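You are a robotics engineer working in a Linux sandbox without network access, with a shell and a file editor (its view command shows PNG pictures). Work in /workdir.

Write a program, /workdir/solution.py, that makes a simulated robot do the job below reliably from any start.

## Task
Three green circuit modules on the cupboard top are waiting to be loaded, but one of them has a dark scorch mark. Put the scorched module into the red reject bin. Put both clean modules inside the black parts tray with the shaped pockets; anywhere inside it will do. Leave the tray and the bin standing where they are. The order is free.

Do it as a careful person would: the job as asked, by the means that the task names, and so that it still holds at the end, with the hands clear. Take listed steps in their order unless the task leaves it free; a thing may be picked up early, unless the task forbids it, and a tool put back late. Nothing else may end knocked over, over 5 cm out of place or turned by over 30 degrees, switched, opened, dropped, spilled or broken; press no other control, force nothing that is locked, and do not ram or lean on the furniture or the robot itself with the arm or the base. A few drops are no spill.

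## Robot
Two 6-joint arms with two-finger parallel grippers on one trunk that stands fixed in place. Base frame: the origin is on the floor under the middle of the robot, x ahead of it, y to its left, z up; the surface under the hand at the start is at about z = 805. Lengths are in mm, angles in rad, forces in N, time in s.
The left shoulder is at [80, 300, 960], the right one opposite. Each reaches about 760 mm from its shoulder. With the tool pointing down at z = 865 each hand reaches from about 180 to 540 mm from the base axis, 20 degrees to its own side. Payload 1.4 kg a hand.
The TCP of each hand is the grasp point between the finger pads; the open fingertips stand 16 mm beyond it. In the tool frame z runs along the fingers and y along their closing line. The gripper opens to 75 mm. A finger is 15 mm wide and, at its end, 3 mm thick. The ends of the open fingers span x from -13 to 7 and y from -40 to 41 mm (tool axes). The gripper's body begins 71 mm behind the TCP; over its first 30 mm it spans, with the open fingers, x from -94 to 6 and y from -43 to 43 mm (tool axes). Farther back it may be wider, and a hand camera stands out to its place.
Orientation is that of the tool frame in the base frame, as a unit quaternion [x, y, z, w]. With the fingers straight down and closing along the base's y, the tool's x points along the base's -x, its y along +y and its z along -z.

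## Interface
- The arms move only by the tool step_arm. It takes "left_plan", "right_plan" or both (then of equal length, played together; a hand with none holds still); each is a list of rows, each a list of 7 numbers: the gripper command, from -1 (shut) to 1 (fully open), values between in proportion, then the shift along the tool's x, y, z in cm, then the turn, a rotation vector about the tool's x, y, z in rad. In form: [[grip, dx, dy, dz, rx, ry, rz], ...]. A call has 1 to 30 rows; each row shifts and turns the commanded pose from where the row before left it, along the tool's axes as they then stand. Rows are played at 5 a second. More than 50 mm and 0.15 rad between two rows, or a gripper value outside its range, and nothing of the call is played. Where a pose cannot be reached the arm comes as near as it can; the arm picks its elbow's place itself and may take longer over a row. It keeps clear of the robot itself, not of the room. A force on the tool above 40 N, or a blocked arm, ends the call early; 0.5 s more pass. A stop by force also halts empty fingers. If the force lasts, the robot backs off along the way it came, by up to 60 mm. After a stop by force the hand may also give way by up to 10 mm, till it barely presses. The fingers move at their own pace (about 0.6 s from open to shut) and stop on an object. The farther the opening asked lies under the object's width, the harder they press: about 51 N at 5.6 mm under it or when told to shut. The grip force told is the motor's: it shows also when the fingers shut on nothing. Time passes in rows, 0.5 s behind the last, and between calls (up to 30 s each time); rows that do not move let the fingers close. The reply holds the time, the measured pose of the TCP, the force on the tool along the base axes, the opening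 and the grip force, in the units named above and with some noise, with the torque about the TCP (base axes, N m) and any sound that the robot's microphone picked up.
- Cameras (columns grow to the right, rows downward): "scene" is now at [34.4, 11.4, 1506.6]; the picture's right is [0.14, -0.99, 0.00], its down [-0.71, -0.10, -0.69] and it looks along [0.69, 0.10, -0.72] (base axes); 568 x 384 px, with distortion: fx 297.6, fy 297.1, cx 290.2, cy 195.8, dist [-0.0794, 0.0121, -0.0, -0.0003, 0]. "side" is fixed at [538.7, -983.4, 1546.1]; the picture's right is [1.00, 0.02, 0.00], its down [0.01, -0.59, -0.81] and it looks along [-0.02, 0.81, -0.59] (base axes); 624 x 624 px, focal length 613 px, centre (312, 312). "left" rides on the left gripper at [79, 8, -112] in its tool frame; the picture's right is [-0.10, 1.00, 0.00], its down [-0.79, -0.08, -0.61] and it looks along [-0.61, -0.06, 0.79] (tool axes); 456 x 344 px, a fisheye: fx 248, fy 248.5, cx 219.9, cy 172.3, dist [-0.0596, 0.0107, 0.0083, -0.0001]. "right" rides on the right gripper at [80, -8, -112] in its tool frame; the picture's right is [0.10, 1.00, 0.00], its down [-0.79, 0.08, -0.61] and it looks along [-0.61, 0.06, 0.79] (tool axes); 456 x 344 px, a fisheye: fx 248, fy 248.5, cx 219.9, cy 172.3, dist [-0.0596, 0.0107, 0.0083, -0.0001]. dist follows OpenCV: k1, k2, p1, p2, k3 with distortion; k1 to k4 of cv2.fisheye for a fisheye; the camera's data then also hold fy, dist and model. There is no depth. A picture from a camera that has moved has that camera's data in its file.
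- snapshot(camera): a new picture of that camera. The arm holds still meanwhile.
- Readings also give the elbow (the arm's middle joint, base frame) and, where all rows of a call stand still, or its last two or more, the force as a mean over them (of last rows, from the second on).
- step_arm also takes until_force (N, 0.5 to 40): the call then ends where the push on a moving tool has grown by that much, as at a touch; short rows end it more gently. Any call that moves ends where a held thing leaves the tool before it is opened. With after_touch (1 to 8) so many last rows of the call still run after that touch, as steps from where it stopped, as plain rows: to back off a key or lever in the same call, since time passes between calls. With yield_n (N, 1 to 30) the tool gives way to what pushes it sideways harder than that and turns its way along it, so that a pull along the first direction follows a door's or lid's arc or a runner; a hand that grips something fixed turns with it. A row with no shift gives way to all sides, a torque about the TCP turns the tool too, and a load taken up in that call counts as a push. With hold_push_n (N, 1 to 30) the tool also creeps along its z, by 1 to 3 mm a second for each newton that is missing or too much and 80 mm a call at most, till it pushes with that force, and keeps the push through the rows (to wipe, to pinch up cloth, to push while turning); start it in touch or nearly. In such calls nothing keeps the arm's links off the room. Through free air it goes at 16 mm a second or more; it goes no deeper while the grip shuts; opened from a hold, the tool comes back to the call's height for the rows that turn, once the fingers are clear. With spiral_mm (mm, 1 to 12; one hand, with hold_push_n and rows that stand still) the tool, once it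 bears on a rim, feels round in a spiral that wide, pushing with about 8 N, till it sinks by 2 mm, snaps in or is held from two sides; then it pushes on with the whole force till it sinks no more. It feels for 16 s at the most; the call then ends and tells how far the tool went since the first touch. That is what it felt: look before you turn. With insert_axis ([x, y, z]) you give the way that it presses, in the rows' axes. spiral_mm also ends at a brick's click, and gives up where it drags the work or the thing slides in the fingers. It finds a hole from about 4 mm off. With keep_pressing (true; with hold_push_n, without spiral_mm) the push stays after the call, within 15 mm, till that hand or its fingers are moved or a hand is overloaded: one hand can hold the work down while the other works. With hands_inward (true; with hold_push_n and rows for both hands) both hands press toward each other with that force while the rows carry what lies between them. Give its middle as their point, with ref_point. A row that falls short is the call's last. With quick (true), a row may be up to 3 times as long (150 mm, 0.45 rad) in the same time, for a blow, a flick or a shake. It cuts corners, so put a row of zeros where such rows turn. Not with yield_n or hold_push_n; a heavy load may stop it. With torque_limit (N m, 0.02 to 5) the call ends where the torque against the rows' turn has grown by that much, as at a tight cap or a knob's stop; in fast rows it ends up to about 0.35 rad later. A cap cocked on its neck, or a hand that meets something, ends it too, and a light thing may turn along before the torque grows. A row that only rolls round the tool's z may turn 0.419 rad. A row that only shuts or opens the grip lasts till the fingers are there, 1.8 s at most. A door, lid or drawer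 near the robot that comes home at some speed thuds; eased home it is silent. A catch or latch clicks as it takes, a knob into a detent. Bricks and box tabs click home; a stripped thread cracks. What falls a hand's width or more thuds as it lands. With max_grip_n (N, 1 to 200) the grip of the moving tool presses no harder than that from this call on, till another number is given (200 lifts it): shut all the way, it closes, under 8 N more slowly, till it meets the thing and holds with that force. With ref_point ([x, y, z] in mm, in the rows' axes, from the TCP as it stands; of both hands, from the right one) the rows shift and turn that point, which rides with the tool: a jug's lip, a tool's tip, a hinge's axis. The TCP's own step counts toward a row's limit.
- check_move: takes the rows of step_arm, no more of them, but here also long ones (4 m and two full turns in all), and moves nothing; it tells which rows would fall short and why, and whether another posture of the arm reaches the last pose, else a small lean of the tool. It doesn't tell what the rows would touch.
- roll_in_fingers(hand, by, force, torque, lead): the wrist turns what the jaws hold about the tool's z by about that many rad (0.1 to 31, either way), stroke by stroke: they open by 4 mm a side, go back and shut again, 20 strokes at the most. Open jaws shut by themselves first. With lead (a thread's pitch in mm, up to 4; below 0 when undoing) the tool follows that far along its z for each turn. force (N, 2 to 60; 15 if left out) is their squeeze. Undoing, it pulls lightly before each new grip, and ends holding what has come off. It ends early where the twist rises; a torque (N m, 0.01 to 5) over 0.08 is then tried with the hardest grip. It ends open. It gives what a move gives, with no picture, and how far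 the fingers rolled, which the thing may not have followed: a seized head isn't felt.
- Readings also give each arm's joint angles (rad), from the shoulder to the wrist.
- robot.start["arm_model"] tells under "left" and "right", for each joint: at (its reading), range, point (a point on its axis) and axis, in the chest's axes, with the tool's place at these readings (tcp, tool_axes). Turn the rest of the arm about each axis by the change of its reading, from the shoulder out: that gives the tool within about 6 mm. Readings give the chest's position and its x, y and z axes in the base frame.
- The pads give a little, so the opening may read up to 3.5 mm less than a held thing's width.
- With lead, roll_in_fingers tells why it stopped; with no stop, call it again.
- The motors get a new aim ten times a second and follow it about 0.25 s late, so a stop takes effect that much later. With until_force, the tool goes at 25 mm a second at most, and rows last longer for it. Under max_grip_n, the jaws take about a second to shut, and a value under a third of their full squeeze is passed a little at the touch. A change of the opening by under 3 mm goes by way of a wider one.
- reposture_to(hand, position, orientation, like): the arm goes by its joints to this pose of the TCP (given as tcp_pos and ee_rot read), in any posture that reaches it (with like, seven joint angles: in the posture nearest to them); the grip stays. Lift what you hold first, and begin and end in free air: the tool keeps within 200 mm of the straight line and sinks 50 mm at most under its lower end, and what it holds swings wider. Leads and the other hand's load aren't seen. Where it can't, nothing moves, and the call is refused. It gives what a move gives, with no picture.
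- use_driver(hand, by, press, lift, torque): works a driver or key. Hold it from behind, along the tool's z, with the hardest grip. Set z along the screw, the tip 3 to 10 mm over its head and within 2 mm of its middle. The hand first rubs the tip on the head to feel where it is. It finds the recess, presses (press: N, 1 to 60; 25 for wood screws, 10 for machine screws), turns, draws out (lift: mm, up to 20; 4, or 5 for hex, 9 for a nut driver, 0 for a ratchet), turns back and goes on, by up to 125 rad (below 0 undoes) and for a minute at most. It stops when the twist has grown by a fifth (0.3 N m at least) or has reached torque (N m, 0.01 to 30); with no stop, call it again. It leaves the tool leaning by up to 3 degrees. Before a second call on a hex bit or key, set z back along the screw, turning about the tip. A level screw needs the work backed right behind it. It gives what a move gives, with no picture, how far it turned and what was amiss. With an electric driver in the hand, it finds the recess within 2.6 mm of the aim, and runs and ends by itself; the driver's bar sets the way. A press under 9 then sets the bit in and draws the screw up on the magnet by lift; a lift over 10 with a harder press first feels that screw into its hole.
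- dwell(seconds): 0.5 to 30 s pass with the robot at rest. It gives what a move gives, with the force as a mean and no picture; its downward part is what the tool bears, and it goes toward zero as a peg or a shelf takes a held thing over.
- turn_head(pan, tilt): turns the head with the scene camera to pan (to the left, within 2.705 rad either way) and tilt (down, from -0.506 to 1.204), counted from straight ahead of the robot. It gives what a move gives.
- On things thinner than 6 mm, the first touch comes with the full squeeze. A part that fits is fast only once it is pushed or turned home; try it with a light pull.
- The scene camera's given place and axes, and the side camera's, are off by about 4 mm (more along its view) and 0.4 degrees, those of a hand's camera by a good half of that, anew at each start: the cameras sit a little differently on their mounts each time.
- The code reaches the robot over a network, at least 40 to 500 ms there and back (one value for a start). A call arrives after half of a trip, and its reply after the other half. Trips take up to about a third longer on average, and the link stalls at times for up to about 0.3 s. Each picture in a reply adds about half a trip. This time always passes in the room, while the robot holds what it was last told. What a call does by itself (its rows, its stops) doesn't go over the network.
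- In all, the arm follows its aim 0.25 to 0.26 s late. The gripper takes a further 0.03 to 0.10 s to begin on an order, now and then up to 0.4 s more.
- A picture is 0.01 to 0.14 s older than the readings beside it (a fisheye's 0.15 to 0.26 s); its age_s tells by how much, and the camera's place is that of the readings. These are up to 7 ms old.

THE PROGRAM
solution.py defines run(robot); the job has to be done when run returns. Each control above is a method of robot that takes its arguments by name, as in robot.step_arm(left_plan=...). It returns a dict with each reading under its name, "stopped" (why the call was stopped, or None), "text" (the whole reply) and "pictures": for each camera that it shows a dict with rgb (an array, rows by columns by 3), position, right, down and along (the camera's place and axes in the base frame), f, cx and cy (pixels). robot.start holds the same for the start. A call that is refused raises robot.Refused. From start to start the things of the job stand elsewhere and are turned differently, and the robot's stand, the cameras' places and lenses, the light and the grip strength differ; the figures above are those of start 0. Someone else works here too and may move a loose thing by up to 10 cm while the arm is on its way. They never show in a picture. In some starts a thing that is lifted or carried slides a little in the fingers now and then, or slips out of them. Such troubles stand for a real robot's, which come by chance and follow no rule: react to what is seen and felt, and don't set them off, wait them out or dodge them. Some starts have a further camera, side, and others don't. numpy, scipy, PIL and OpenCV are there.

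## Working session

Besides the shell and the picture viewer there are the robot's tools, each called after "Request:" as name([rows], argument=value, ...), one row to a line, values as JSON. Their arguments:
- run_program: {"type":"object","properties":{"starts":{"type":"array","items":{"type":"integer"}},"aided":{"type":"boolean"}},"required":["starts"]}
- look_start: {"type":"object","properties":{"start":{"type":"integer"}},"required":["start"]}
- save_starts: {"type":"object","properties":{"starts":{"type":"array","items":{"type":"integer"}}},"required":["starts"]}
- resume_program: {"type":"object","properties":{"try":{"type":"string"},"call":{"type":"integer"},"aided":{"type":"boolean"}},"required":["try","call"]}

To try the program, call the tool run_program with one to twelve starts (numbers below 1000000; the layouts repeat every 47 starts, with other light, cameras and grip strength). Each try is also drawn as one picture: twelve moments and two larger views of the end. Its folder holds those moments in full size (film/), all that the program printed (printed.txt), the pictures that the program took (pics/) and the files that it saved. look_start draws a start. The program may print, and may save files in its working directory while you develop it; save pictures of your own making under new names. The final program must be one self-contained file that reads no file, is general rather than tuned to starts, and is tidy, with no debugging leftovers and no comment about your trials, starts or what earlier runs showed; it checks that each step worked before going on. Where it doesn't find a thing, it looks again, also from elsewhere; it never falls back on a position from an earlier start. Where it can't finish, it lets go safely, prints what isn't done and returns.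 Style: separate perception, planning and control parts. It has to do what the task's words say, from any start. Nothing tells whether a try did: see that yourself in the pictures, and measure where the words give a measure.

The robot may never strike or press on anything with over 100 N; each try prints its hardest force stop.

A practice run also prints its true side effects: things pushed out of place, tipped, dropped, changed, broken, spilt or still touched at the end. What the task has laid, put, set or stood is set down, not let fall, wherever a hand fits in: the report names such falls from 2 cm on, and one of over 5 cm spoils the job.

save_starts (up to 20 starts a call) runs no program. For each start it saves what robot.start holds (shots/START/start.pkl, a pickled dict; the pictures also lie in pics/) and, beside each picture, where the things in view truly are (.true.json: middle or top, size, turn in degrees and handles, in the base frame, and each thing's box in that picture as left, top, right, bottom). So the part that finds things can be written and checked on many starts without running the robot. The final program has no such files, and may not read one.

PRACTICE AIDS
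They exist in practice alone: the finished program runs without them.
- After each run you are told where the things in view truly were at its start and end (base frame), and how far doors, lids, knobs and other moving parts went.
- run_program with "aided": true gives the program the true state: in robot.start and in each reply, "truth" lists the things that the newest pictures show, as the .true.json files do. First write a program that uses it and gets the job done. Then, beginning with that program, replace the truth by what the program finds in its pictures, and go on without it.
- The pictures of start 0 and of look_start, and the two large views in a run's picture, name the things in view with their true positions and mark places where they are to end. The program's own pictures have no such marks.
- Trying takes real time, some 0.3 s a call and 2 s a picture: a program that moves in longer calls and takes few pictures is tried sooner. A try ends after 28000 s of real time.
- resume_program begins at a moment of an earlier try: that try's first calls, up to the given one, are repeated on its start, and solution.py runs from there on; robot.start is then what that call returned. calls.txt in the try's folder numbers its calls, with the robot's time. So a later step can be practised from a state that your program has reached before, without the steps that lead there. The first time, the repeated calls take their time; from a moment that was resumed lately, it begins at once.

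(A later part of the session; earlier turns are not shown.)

```bash
cd /workdir && wc -l src/*.py && cat src/a_head.py src/b_shapes.py
```

```text
  116 src/a_head.py
   89 src/b_shapes.py
  439 src/c_perception.py
  512 src/d_planning.py
  267 src/e_control.py
  164 src/f_job.py
 1587 total
"""Sort three circuit modules: the scorched one into the red bin, the clean ones into the tray.

Lengths are in mm and angles in rad. A pose is a 4x4 matrix, in the base frame unless
stated otherwise. The parts of the file: geometry, shapes, perception, planning, control
and the job itself.
"""
from collections import Counter
from contextlib import suppress
from dataclasses import dataclass, replace
from itertools import chain, product

import cv2
import numpy as np
from scipy.optimize import minimize
from scipy.spatial import ConvexHull
from scipy.spatial.transform import Rotation

# ======================================================================================
# Geometry
# ======================================================================================


def pose(rotation, position):
    """Pose, or stack of poses, from rotation matrices and positions."""
    rotation, position = np.asarray(rotation, float), np.asarray(position, float)
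    out = np.zeros(np.broadcast_shapes(rotation.shape[:-2], position.shape[:-1]) + (4, 4))
    out[..., :3, :3], out[..., :3, 3], out[..., 3, 3] = rotation, position, 1
    return out


def about(axis, angle):
    """Rotation matrices about the axis 'x', 'y' or 'z'."""
    i = "xyz".index(axis)
    j, k = (i + 1) % 3, (i + 2) % 3
    out = np.zeros(np.shape(angle) + (3, 3))
    out[..., i, i] = 1
    out[..., j, j] = out[..., k, k] = np.cos(angle)
    out[..., k, j], out[..., j, k] = np.sin(angle), -np.sin(angle)
    return out


def from_vector(vector):
    return Rotation.from_rotvec(vector).as_matrix()


def to_vector(rotation):
    return Rotation.from_matrix(rotation).as_rotvec()


def inverse(frame):
    return np.linalg.inv(frame)


def apply(frame, points):
    """Points given in a frame (or in each of a stack of frames), seen from outside it."""
    origin = frame[:3, 3] if frame.ndim == 2 else frame[..., None, :3, 3]
    return np.asarray(points, float) @ np.swapaxes(frame[..., :3, :3], -1, -2) + origin


def shifted(frame, shift):
    return pose(frame[..., :3, :3], frame[..., :3, 3] + np.asarray(shift, float))


def raised(frame, height):
    return shifted(frame, np.multiply.outer(height, [0, 0, 1]))


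def standing(x, y, z, yaw):
    """Level pose."""
    return pose(about("z", yaw), np.stack(np.broadcast_arrays(x, y, z), -1))


def yaw_of(frame):
    return np.arctan2(frame[..., 1, 0] - frame[..., 0, 1], frame[..., 0, 0] + frame[..., 1, 1])


def gap(a, b):
    """Distance and angle between two poses."""
    step = inverse(a) @ b
    return np.linalg.norm(step[:3, 3]), np.linalg.norm(to_vector(step[:3, :3]))


def line(a, b, step=25.0, turn=0.1):
    """Evenly spaced poses on the straight way from a (left out) to b."""
    distance, angle = gap(a, b)
    count = int(max(1, np.ceil(distance / step), np.ceil(angle / turn)))
    share = np.arange(1, count + 1)[:, None] / count
    spin = from_vector(share * to_vector(b[:3, :3] @ a[:3, :3].T))
    return pose(spin @ a[:3, :3], a[:3, 3] + share * (b[:3, 3] - a[:3, 3]))


def rectangle(x0, x1, y0, y1):
    return np.array([(x0, y0), (x1, y0), (x1, y1), (x0, y1)], float)


def disc(x, y, radius):
    angle = np.linspace(0, 2 * np.pi, 12, endpoint=False)
    return np.stack([x + radius * np.cos(angle), y + radius * np.sin(angle)], -1)


def prism(outline, *heights):
    """Corners of an outline repeated at each of the heights."""
    return np.array([(x, y, z) for z in heights for x, y in outline], float)


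def box_corners(box):
    return prism(rectangle(*box[:4]), *box[4:])


def along_edges(corners, spacing=16.0):
    """Points all round a closed polygon."""
    return np.concatenate([
        np.linspace(a, b, int(np.ceil(np.linalg.norm(b - a) / spacing)), endpoint=False)
        for a, b in zip(corners, np.roll(corners, -1, 0))])


# ======================================================================================
# Shapes. Each thing's frame lies in the middle of its foot; a box is x0, x1, y0, y1, z0, z1.
# ======================================================================================

TABLE_Z = 805.0

# A module is an L-shaped board, too wide for the gripper except at the tab with the connector.
BOARD_TOP = 10.0
BOARD, TAB = (-43, 43, -56, 18, 0, BOARD_TOP), (-43, 11, 18, 56, 0, BOARD_TOP)
CONNECTOR = (-39.5, 7.8, 36.3, 52.7, BOARD_TOP, 29.7)
MODULE_BOXES = (BOARD, TAB, CONNECTOR)
MODULE_POINTS = np.concatenate([along_edges(prism(rectangle(*box[:4]), z))
                                for box in MODULE_BOXES for z in box[4:]])
MODULE_MIDDLE = np.array([-4.0, -3.0, 7.0])
# The two ways it lies on a level surface: on its plain back, or propped on its connector.
FACE_UP, FACE_DOWN = np.eye(4), pose(about("x", np.radians(169)), (0, 0, 22.3))

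TABLE_COLOUR, TRAY_COLOUR = (185, 187, 190), (48, 50, 56)
GREEN, DULL_GREEN, EDGE = (150, 163, 135), (115, 124, 103), (80, 90, 72)
BLACK, GREY, WHITE = (35, 35, 36), (85, 87, 92), (232, 232, 228)
COPPER, GOLD, SINGED, CHARRED = (145, 72, 30), (130, 105, 45), (100, 82, 55), (50, 46, 45)

RESISTOR_ROWS = (((-36, -46.4), (-8.6, -46.4), 7), ((-19.8, -3.8), (-4.5, -3.8), 4),
                 ((22.6, -14.1), (38, -14.1), 4), ((-9.6, -28.2), (-9.6, -38.4), 3),
                 ((14.5, -20.2), (14.5, -30.3), 3), ((14.5, 5.1), (14.5, 0.1), 2))
# Outline, foot height, top height, top colour, side colour; in the order of drawing.
FRONT, BACK = ([(rectangle(*BOARD[:4]), foot, top, EDGE, EDGE),
                (rectangle(*TAB[:4]), foot, top, colour, EDGE),
                (rectangle(*BOARD[:4]), top, top, colour, EDGE)]
               for foot, top, colour in ((0, 10, GREEN), (10, 0, DULL_GREEN)))
BACK = [(rectangle(*CONNECTOR[:4]), 29.7, 10, BLACK, BLACK), *BACK]
SCORCH_MARK = (
    [(disc(x, y, r), 10, 10, SINGED, SINGED)
     for x, y, r in ((-12, -19, 19), (-14, 1, 16), (1, 7, 11), (11, -14, 11))]
    + [(disc(x, y, r), 10, 10, CHARRED, CHARRED)
       for x, y, r in ((-11, -17, 15), (-12, -1, 13), (5, -14, 8))])
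CLEAN_PADS = [(disc(x, y, 4), 10, 10, GOLD, GOLD) for x, y in ((-18.8, -11.8), (9.5, 8.3))]
COMPONENTS = (
    [(disc(x, y, 2.7), 10, 10, GREY, GREY) for x, y in ((-39, -52), (39, -52), (39, 13), (6, 31))]
    + [(disc(x, y, 4), 10, 10, GOLD, GOLD) for x, y in ((-35.3, -10.8), (26.7, -19.7))]
    + [(rectangle(x - 1.3, x + 1.3, y - 0.9, y + 0.9), 10, 10, BLACK, BLACK)
       for first, last, count in RESISTOR_ROWS for x, y in np.linspace(first, last, count)]
    + [(rectangle(-3, 6, -26.7, -17.7), 10, 11, BLACK, BLACK),
       (rectangle(-23, -0.5, 4.5, 20.3), 10, 13, BLACK, BLACK),
       (rectangle(-19, -5, 10, 17), 13, 13, GREY, GREY),
       (rectangle(19.6, 33.6, -3.8, 8.3), 10, 14, WHITE, GREEN),
       (rectangle(18.2, 38.2, -46.8, -24.8), 10, 14.5, GREY, GREY),
       (rectangle(20.4, 36.0, -45.0, -26.6), 14.5, 14.5, WHITE, WHITE),
       (rectangle(22.5, 34.0, -43.0, -33.5), 14.5, 14.5, (150, 150, 148), WHITE),
       (disc(-26.2, -26.2, 10), 10, 14.5, BLACK, BLACK),
       (disc(-26.2, -26.2, 7.6), 15, 15, COPPER, COPPER)]
    + [(disc(x, y, 4.3), 10, 16, GREY, BLACK) for x, y in ((-32, 22.5), (-33, 2.3), (8, -43.5))]
    + [(rectangle(-40, 8.3, 32.5, 36.3), 10, 11, (200, 200, 198), GREY),
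       (rectangle(*CONNECTOR[:4]), *CONNECTOR[4:], WHITE, BLACK),
       (rectangle(-37.2, 5.5, 38.4, 50.6), 29.7, 29.7, (25, 24, 20), BLACK)])
# Bare board inside the scorch mark, and bare board away from it.
MARK_SPOTS = prism([(-13, 0), (-8, -9), (-13, -8), (-3, -11), (5, -13), (-20, 0)], BOARD_TOP)
PLAIN_SPOTS = prism([(25, -9), (34, -9), (20, 13), (-20, -52), (-5, -52), (12, -36)], BOARD_TOP)
INNER_SPOTS = prism([(-30, -43), (30, -43), (30, 5), (-30, 5), (0, -19), (-28, 43), (-4, 43)],
                    BOARD_TOP)

BIN_FLOOR, BIN_RIM = 4.0, 125.0
BIN_WALLS = ((-73, -69, -116, 116, 0, BIN_RIM), (69, 73, -116, 116, 0, BIN_RIM),
             (-73, 73, 107, 116, 0, BIN_RIM), (-73, 73, -116, -110, 0, 69),
             (-73, -62, -116, -110, 0, BIN_RIM), (62, 73, -116, -110, 0, BIN_RIM))
BIN_BOTTOM = (-73, 73, -116, 116, 0, BIN_FLOOR)
BIN_INSIDE = np.array([69.0, 108.0])

# The tray is so nearly square that its walls are given room for either quarter turn.
TRAY_DECK, TRAY_RIM, TRAY_INSIDE, TRAY_OUTSIDE = 66.0, 84.0, 180.0, 208.0
TRAY_BODY = (-200, 200, -190, 190, 0, TRAY_DECK)
TRAY_WALLS = ((-208, -180, -208, 208, 0, TRAY_RIM), (180, 208, -208, 208, 0, TRAY_RIM),
              (-208, 208, -208, -180, 0, TRAY_RIM), (-208, 208, 180, 208, 0, TRAY_RIM))
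TRAY_OUTLINE = np.concatenate([disc(x, y, 22) for x, y in rectangle(-188, 188, -178, 178)])

FULL_OPENING = 75.0
HAND_CAMERA = (80, 0, -112)
CLEAR_SIGHT = np.array([-0.28, 0, 0.96])     # where that camera sees past the fingers
PALM = (-94, 9, -60, 60, -130, -64)
# Cuts through a finger in the tool frame: z, least x, greatest x, thickness.
FINGER_CUTS = ((16, -7, 7, 3), (2, -15, 7, 4), (-12, -23, 7, 6), (-26, -33, 7, 10),
               (-40, -47, 7, 16), (-54, -68, 7, 22), (-68, -92, 7, 24))


def finger_outline(opening, side):
    return np.array([(x, side * (opening / 2 + y), z) for z, x0, x1, thickness in FINGER_CUTS
                     for x in (x0, x1) for y in (0, thickness)])
```

```bash
cd /workdir && cat src/c_perception.py
```

```text
# ======================================================================================
# Perception
# ======================================================================================

ALL_TURNS = np.radians(np.arange(0, 360, 10))
LEVEL = about("z", ALL_TURNS)
FLIPPED = LEVEL @ FACE_DOWN[:3, :3]
TIPPED, TIPPED_OVER = (
    np.array([about("z", side) @ about("y", tilt) @ about("z", yaw) for tilt, stride in tilts
              for side in ALL_TURNS[::stride] for yaw in np.radians(np.arange(0, 360, 15))])
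    for tilts in ([(0.3, 6), (0.7, 3)], [(np.pi - 0.6, 3)]))
# How far a pose may lie from where it is expected, along and about its three axes.
LEVEL_SLACK = (30, 30, 0.1, 0.001, 0.001, 0.4)
TIPPED_SLACK = (30, 30, 4, 0.1, 0.1, 0.4)
HAND_SLACK = (30, 30, 20, 0.05, 0.05, 0.4)
LOOSE_SLACK = (30, 30, 30, 0.3, 0.3, 0.4)
GRIP_SLACK = (4, 1, 4, 0.005, 0.08, 0.005)
SURE_MATCH, FAIR_MATCH, FAINT_MATCH = 0.7, 0.55, 0.3
SCORCH_SHADE = 0.62


def fill(image, points, colour):
    """Paint the convex hull of points given in (fractional) pixels."""
    hull = cv2.convexHull(np.round(np.clip(points, -4000, 4000) * 16).astype(np.int32))
    cv2.fillConvexPoly(image, hull, colour, cv2.LINE_8, 4)


def blur(image, sigma):
    return cv2.GaussianBlur(image, (0, 0), max(sigma, 0.3))


class View:
    """A picture with its camera, and a mask of the pixels that the robot does not hide."""

    def __init__(self, picture):
        self.rgb = np.asarray(picture["rgb"], np.float32)
        axes = np.array([picture["right"], picture["down"], picture["along"]], float).T
        self.pose = pose(axes, picture["position"])
        self.focal = np.array([picture["f"], picture.get("fy", picture["f"])], float)
        self.centre = np.array([picture["cx"], picture["cy"]], float) - 0.5
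        self.dist = np.array(picture.get("dist", np.zeros(5)), float)
        self.fisheye = picture.get("model") == "fisheye"
        self.free = np.ones(self.rgb.shape[:2], np.uint8)
        if self.fisheye:
            row, column = np.indices(self.free.shape)
            radius = np.hypot(column - self.centre[0], row - self.centre[1])
            self.free[radius > self.focal[0]] = 0

    def project(self, points):
        x, y, z = np.moveaxis((points - self.pose[:3, 3]) @ self.pose[:3, :3], -1, 0)
        radius = np.hypot(x, y) + 1e-9
        if self.fisheye:
            angle = np.minimum(np.arctan2(radius, z), 1.7)
            bent = angle * np.polyval([*self.dist[::-1], 1], angle ** 2)
        else:
            slope = np.minimum(radius / np.maximum(z, 1), 3)
            bent = slope * np.polyval([*self.dist[[4, 1, 0]], 1], slope ** 2)
        return np.stack([x, y], -1) * (bent / radius)[..., None] * self.focal + self.centre

    def hide(self, solids, border):
        """Mask out convex solids (given by their corners) with a border in pixels."""
        for corners in solids:
            fill(self.free, self.project(corners), 0)
        self.free = cv2.erode(self.free, np.ones((2 * border + 1,) * 2, np.uint8))

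    def sample(self, points):
        """Colour at a 2-D array of points in space, and whether each is in free sight."""
        where = self.project(points).astype(np.float32)
        colour = cv2.remap(self.rgb, where, None, cv2.INTER_LINEAR,
                           borderMode=cv2.BORDER_REPLICATE)
        return colour, cv2.remap(self.free, where, None, cv2.INTER_NEAREST) > 0

    def eye_in(self, frame):
        return apply(inverse(frame), self.pose[:3, 3])

    def pixel_size_at(self, frame):
        return np.linalg.norm(self.eye_in(frame)) / self.focal[0]


@dataclass(eq=False)
class Module:
    pose: np.ndarray
    match: float      # correlation of the picture with the drawn module
    seen: float       # share of the module in free sight
    shade: float      # brightness where a scorch mark would be, relative to the bare board
    scorched: bool

    @property
    def face_down(self):
        return bool(self.pose[2, 2] < 0)

    @property
    def on_table(self):
        """Whether it lies flat on its back on the cupboard top."""
        heights = apply(self.pose, INNER_SPOTS)[:, 2] - TABLE_Z
        return not self.face_down and np.abs(heights - BOARD_TOP).max() < 2


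def flat_grid(half, cell):
    """Square grid of points in the plane z = 0."""
    ticks = np.arange(-int(half / cell), int(half / cell) + 1) * cell
    x, y = np.meshgrid(ticks, ticks)
    return np.stack([x, y, np.zeros(x.shape)], -1)


def draw_module(frame, eye, scorched, grid, backdrop):
    """A module as seen from the eye, cast onto a flat grid: its colour, height and cover.

    The module's frame and the eye are given in the frame of the grid.
    """
    fine = 4
    scale, size = fine / (grid[0, 1, 0] - grid[0, 0, 0]), fine * len(grid)
    canvas = np.empty((size, size, 4), np.uint8)
    cv2.rectangle(canvas, (0, 0), (size, size), (*backdrop, 0), -1)

    def paint(outline, foot, top, colour):
        ray = apply(frame, prism(outline, foot, top)) - eye
        shadow = eye - ray * eye[2] / np.minimum(ray[:, 2:], -1)
        fill(canvas, shadow[:, :2] * scale + (size - 1) / 2, (*colour, 4 * max(foot + top, 10)))

    face = FRONT + (SCORCH_MARK if scorched else CLEAN_PADS) + COMPONENTS
    for outline, foot, top, colour, side in face if apply(inverse(frame), eye)[2] > 0 else BACK:
        if top != foot:
            paint(outline, foot, top, side)
        paint(outline, top, top, colour)
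    small = cv2.resize(canvas, grid.shape[:2], interpolation=cv2.INTER_AREA).astype(np.float32)
    return small[..., :3].copy(), np.maximum(small[..., 3] / 8, BOARD_TOP / 2), small[..., 3] > 0


def widened(mask, cells):
    kernel = np.ones((2 * abs(int(cells)) + 1,) * 2, np.uint8)
    return (cv2.dilate if cells > 0 else cv2.erode)(mask.astype(np.uint8), kernel) > 0


def detail(image, mask, sigma, face_down):
    """Contrast of the masked part of an image at one scale, free of shading and colour cast.

    The plain back of a module differs from a shadow only in its tint.
    """
    if face_down:
        image = np.repeat(100 * (image[..., 1:2] + 20) / (image[..., 2:] + 20), 3, -1)
    mask = mask.astype(np.float32)
    fine, broad = (blur(image * mask[..., None], s) / (blur(mask, s)[..., None] + 1e-6) + 8
                   for s in (sigma, 3 + 2.5 * sigma))
    return np.log(fine / broad)


def search_module(view, spot, radius, attitudes, backdrop=TABLE_COLOUR, cell=3.0):
    """Best pose of a module that rests within the radius of a spot, in one of the attitudes."""
    plane = raised(pose(np.eye(3), spot), BOARD_TOP)
    image, free = view.sample(apply(plane, flat_grid(90 + radius, cell / 2)))
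    image, free = blur(image, 1.0)[::2, ::2], free[::2, ::2].astype(np.float32)
    face_down = attitudes[0, 2, 2] < 0
    image = detail(image, free, 0.7, face_down).mean(-1) * free
    grid, best = flat_grid(90, cell), (-np.inf, None)

    def sweep(a, b):
        return cv2.matchTemplate(a, b, cv2.TM_CCORR)

    for axes, scorched in product(attitudes, {False, not face_down}):
        frame = pose(axes, -BOARD_TOP * axes[:, 2])
        colour, _, cover = draw_module(frame, view.eye_in(plane), scorched, grid, backdrop)
        mask = widened(cover, 1).astype(np.float32)
        drawn = detail(colour, np.ones_like(mask), 0.9, face_down).mean(-1) * mask
        power = np.maximum(sweep(free, drawn ** 2), 0.5 * (drawn ** 2).sum() + 1e-6)
        score = sweep(image, drawn) / np.sqrt(power * (sweep(image ** 2, mask).clip(0) + 1))
        _, top, _, at = cv2.minMaxLoc(score)
        if top > best[0]:
            x, y = (np.array(at) - (len(score) - 1) / 2) * cell
            best = (top, shifted(plane @ frame, (x, y, 0)))
    ray = best[1][:3, 3] - view.pose[:3, 3]
    return shifted(best[1], ray * (spot[2] - apply(best[1], MODULE_POINTS)[:, 2].min()) / ray[2])


def shade_of(view, frame):
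    """Brightness at the place of the scorch mark relative to the bare board."""
    colour, free = view.sample(apply(frame, np.stack([MARK_SPOTS, PLAIN_SPOTS])))
    mark, plain = (np.median(c[f] if f.any() else c) for c, f in zip(colour[..., 1], free))
    return float(mark / max(plain, 1))


def compare_module(view, frame, scorched, sigma, backdrop):
    """Compare the picture with a module drawn at a pose, both blurred by sigma.

    Returns the correlation, the share in sight, and the normal equations for a better pose.
    """
    middle, pixel = np.array([0, 0, BOARD_TOP]), view.pixel_size_at(frame)
    eye = view.eye_in(frame)
    face_down = eye[2] < 0
    backdrop = TABLE_COLOUR if face_down else backdrop
    screen = pose(Rotation.align_vectors([eye - middle], [[0, 0, 1]])[0].as_matrix(), middle)
    cell = max(np.clip(0.7 * pixel, 0.8, 1.6), sigma / 2)
    grid, distance = flat_grid(85, cell), np.linalg.norm(eye - middle)
    drawn, height, cover = draw_module(inverse(screen), np.array([0, 0, distance]), scorched,
                                       grid, backdrop or GREEN)
    image, free = view.sample(apply(frame @ screen, grid))
    used = widened(cover, 2 + sigma / cell if backdrop else -1) & free
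    if abs(eye[2]) < 2 * BOARD_TOP or used.sum() <= 0.15 * cover.sum():
        return 0.0, 0.0, np.zeros((6, 6)), np.zeros(6)

    drawn = detail(blur(drawn, 0.6 * pixel / cell), used, sigma / cell, face_down)
    image = detail(image, used, sigma / cell, face_down)
    power = np.mean(drawn[used] ** 2) + 1e-6
    image *= np.sqrt(power / (np.mean(image[used] ** 2) + 1e-6))
    error = image - drawn
    weight = 1 / (1 + blur((error ** 2).mean(-1) * used, 1.5)[used] / (0.6 * sigma * power))

    slope_y, slope_x = (g[used] for g in np.gradient((drawn + image) / 2, cell, axis=(0, 1)))
    slope_z = (slope_x * grid[used][:, :1] + slope_y * grid[used][:, 1:2]) / distance
    ray = apply(screen, grid[used]) - eye
    depth = (np.abs(height[used] - eye[2]) / np.abs(ray[:, 2]).clip(1)).clip(0.6, 1.6)[:, None]
    slope = np.stack([slope_x, slope_y, slope_z], -1) @ screen[:3, :3].T / depth[..., None]
    lever = (eye + ray * depth)[:, None]
    jacobian = -np.concatenate([slope, np.cross(lever, slope)], -1).reshape(-1, 6)
    trusted = jacobian.T * np.repeat(weight, 3) * (cell / np.hypot(sigma, pixel)) ** 2 / (5 * power)
    match = np.mean(image[used] * drawn[used]) / power
    return match, free[cover].mean(), trusted @ jacobian, trusted @ error[used].ravel()


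def align_module(view, start, slack, scorched=None, backdrop=TABLE_COLOUR, pivot=np.eye(4)):
    """Refine a module's pose, from coarse to fine, till its drawing lies on the picture.

    The slack counts in the axes of the pivot, which is a pose in the module's frame.
    The backdrop is the colour round the module, if that is known.
    """
    axes, lever = pivot[:3, :3].T, np.cross(pivot[:3, 3], np.eye(3))
    to_pivot = np.block([[axes, axes @ lever], [np.zeros((3, 3)), axes]])
    frame = start
    for sigma, tilt in ((4, 0.1), (2, 0.6), (1, 1)):     # only fine detail tells the tilt
        stiffness = to_pivot.T / np.multiply(slack, (1, 1, 1, tilt, tilt, 1)) ** 2
        marked = shade_of(view, frame) < SCORCH_SHADE if scorched is None else scorched
        for _ in range(8):
            match, seen, normal, gradient = compare_module(view, frame, marked, sigma, backdrop)
            moved = inverse(start @ pivot) @ frame @ pivot
            pull = stiffness @ np.r_[moved[:3, 3], to_vector(moved[:3, :3])]
            step = np.linalg.solve(normal + stiffness @ to_pivot, gradient - pull)
            frame = frame @ pose(from_vector(step[3:]), step[:3])
            if np.linalg.norm(step * [1, 1, 1, 40, 40, 40]) < 0.1 * sigma:
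                break
    return Module(frame, float(match), float(seen), shade_of(view, frame), marked)


def within(frame, half_size, points):
    """Whether the points lie over a rectangle round the frame's origin."""
    return (np.abs(apply(inverse(frame), points)[..., :2]) < half_size).all(-1)


def table_colour(view):
    """The colour that the cupboard top has in the picture."""
    x, y = np.meshgrid(np.arange(400, 750, 10.0), np.arange(-450, 450, 10.0))
    colour, free = view.sample(np.stack([x, y, np.full(x.shape, TABLE_Z)], -1))
    colour = colour[free] if free.any() else view.rgb[0]
    light = colour[colour[:, 1] >= 0.5 * np.percentile(view.rgb[..., 1], 97)]
    return np.maximum(np.percentile(light if len(light) else colour, 65, axis=0), 1)


def green_spots(view, height, count, region, cell=4.0):
    """The places of a region that look most like a circuit board, the likeliest first."""
    x, y = np.meshgrid(np.arange(180, 980, cell), np.arange(-800, 800, cell))
    points = np.stack([x, y, np.full(x.shape, height + BOARD_TOP)], -1)
    image, free = view.sample(points)
    red, green, blue = np.moveaxis(image / table_colour(view), -1, 0)
    tint = ((green - blue - np.maximum(red - green, 0) / 2).clip(0) * free).astype(np.float32)
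    score = (blur(tint, 18 / cell) - blur(tint, 60 / cell)) * region(points)
    spots = []
    for _ in range(count):
        at = np.unravel_index(score.argmax(), score.shape)
        if score[at] < 0.016:
            break
        spots.append(np.array([x[at], y[at], height]))
        score[np.hypot(x - x[at], y - y[at]) < 70] = 0
    return spots


def cast(frame, eye, points, height):
    """Where the lines of sight to the points cross a height, as x and y in a frame."""
    eye, points = apply(inverse(frame), eye), apply(inverse(frame), points)
    return (eye + (points - eye) * (height - eye[2]) / (points - eye)[..., 2:])[..., :2]


def covers(module, eye, points):
    """Whether a module lies on the line of sight to any of the points."""
    x, y = cast(module.pose, eye, points, BOARD_TOP).T
    return any(((x0 < x) & (x < x1) & (y0 < y) & (y < y1)).any()
               for x0, x1, y0, y1, _, _ in (BOARD, TAB))


def distinct(modules, eye):
    """The best matched modules, three at most, less those in the place of a better one."""
    kept = []
    for module in sorted(modules, key=lambda module: -module.match):
        if not any(covers(other, eye, apply(module.pose, INNER_SPOTS)) for other in kept):
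            kept.append(module)
    return kept[:3]


def find_modules(view, tray, known, count):
    """The known modules and those that a picture shows on the cupboard top or on the tray.

    Overturned and tipped ones are only searched for while fewer than the count have been found.
    """
    eye, found = view.pose[:3, 3], list(known)

    def over_tray(points):
        return np.abs(cast(tray, eye, points, TRAY_RIM)).max(-1) < TRAY_OUTSIDE

    spots = (green_spots(view, TABLE_Z, 6, lambda points: ~over_tray(points))
             + green_spots(view, TABLE_Z + TRAY_DECK, 4, over_tray))
    for attitudes, spot in product((LEVEL, FLIPPED, TIPPED, TIPPED_OVER), spots):
        settled = known if attitudes is LEVEL else found
        if len(settled) >= count or any(covers(module, eye, [spot]) for module in settled):
            continue
        backdrop = TABLE_COLOUR if spot[2] == TABLE_Z else TRAY_COLOUR
        slack = LEVEL_SLACK if attitudes is LEVEL and spot[2] == TABLE_Z else TIPPED_SLACK
        start = search_module(view, spot, 42, attitudes, backdrop)
        module = align_module(view, start, slack, backdrop=backdrop)
        if module.match > SURE_MATCH and module.seen > 0.6:
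            found = distinct([*found, module], eye)
    return found


def label(modules, untouched, handled):
    """Only one of the three modules is scorched: the darkest.

    One that lies face down is taken for the one that lay so before, else for the one that has
    just been handled, unless the faces of the others tell otherwise.
    """
    def shade(module):
        if not module.face_down:
            return module.shade
        same = next((other for other in untouched
                     if other.face_down and gap(other.pose, module.pose)[0] < 70), handled)
        return SCORCH_SHADE + (-0.02 if same and same.scorched else 0.02)

    darkest = min(modules, key=shade, default=None)
    return [replace(module, scorched=module is darkest
                    and (len(modules) == 3 or shade(module) < SCORCH_SHADE)) for module in modules]


def find_in_fingers(view, tool, held, scorched):
    """A module that was held at a pose in the tool frame, and may have slid or swung since."""
    def fit(start):
        eye = view.eye_in(tool @ start)
        edge_on = abs(eye[2]) < 0.42 * np.linalg.norm(eye)
        slack = np.multiply(GRIP_SLACK, 0.05 if edge_on else 1)
        return align_module(view, tool @ start, slack, scorched, None, inverse(start))

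    module = fit(held)
    if module.match > SURE_MATCH:
        return module
    starts = [pose(about("y", turn / 4), (x, 0, 10 + z)) @ shifted(held, (0, 0, -10))
              for x, z, turn in product((-10, -5, 0, 5, 10), (-2, 3, 8), range(-2, 3))]
    starts.sort(key=lambda start: -compare_module(view, tool @ start, scorched, 2, None)[0])
    other = max(map(fit, starts[:3]), key=lambda module: module.match)
    return other if other.match > module.match + 0.08 else module


def bin_holds_module(view, frame, cell=4.0):
    """Whether a good patch of what is seen through the bin's open top is not red."""
    x, y = np.meshgrid(*(np.arange(6 - half, half - 6, cell) for half in BIN_INSIDE))
    points = apply(frame, np.stack([x, y, np.full(x.shape, 30)], -1))
    colour, free = view.sample(points)
    through_top = (np.abs(cast(frame, view.pose[:3, 3], points, BIN_RIM)) < BIN_INSIDE).all(-1)
    covered = free & through_top & (colour[..., 1] > 0.6 * colour[..., 0])
    return bool(covered.sum() * cell ** 2 > 1200)


class Silhouette:
    """Finds a level thing by how its convex solids cover the pixels that look like it."""

    FINE = 2

    def __init__(self, view, likeness, solids, turns):
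        self.view, self.solids, self.turns = view, solids, turns
        self.likeness = cv2.resize((likeness.clip(-1, 1) * view.free).astype(np.float32), None,
                                   fx=self.FINE, fy=self.FINE, interpolation=cv2.INTER_LINEAR)

    def pixels(self, points):
        return ((self.view.project(points) + 0.5) * self.FINE - 0.5).astype(np.float32)

    def cover(self, frame):
        mask = np.zeros(self.likeness.shape, np.uint8)
        for solid in self.solids:
            fill(mask, self.pixels(apply(frame, solid)), 1)
        return mask.view(bool)

    def overlap(self, frame):
        """How well the thing at that pose agrees with the picture, from 0 to 1."""
        inside = self.cover(frame)
        around = widened(inside, 8 * self.FINE) & ~inside
        hits = (self.likeness[inside] > 0).sum()
        misses = (self.likeness[inside] < 0).sum() + (self.likeness[around] > 0).sum()
        return hits / max(hits + misses, 0.5 * inside.sum(), 1)

    def refine(self, frame, step, calls):
        """The best pose near the given one, with its score."""
        def frame_of(values):
            return standing(values[0], values[1], TABLE_Z, values[2] / 100)

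        values = np.r_[frame[:2, 3], 100 * yaw_of(frame)]
        options = {"initial_simplex": np.vstack([values, values + step * np.eye(3)]),
                   "maxfev": calls, "xatol": 0.2}
        result = minimize(lambda v: -self.likeness[self.cover(frame_of(v))].sum(), values,
                          method="Nelder-Mead", options=options)
        return frame_of(result.x), -result.fun

    def find(self):
        corners, cell = np.concatenate(self.solids), 10.0
        size = int(np.ptp(corners[:, :2], axis=0).mean() / cell)
        x, y = np.meshgrid(np.arange(290, 1050, cell), np.arange(-900, 900, cell))
        points = np.stack([x, y, np.full(x.shape, TABLE_Z + 65)], -1)
        plan = cv2.remap(self.likeness, self.pixels(points), None, cv2.INTER_LINEAR)
        inner, outer = (cv2.blur(plan, (n, n), borderType=cv2.BORDER_CONSTANT)
                        for n in (size, size + 14))
        at = np.unravel_index((inner - 0.6 * outer).argmax(), plan.shape)
        rough = [self.refine(standing(x[at], y[at], TABLE_Z, yaw), 25, 70) for yaw in self.turns]
        rough.sort(key=lambda fit: -fit[1])
        return max((self.refine(frame, 6, 90) for frame, _ in rough[:3]), key=lambda fit: fit[1])[0]

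    def track(self, frame):
        """The same pose, unless the picture shows the thing clearly elsewhere."""
        now = self.refine(frame, 40, 120)[0]
        moved = gap(frame, now)[0] > 12 and self.overlap(now) > self.overlap(frame) + 0.08
        return now if moved else frame


def bin_in(view):
    red, green, blue = np.moveaxis(view.rgb / table_colour(view), -1, 0)
    redness = (red - np.maximum(green, blue)) / (red + 0.1)
    solids = [box_corners(box) for box in (*BIN_WALLS, BIN_BOTTOM)]
    return Silhouette(view, (redness - 0.24) / 0.16, solids, ALL_TURNS[::3])


def tray_in(view):
    darkness = (0.55 - (view.rgb / table_colour(view)).max(-1)) / 0.15
    solids = [box_corners(TRAY_BODY), prism(TRAY_OUTLINE, TRAY_DECK, TRAY_RIM)]
    return Silhouette(view, darkness, solids, ALL_TURNS[:18:3])
```

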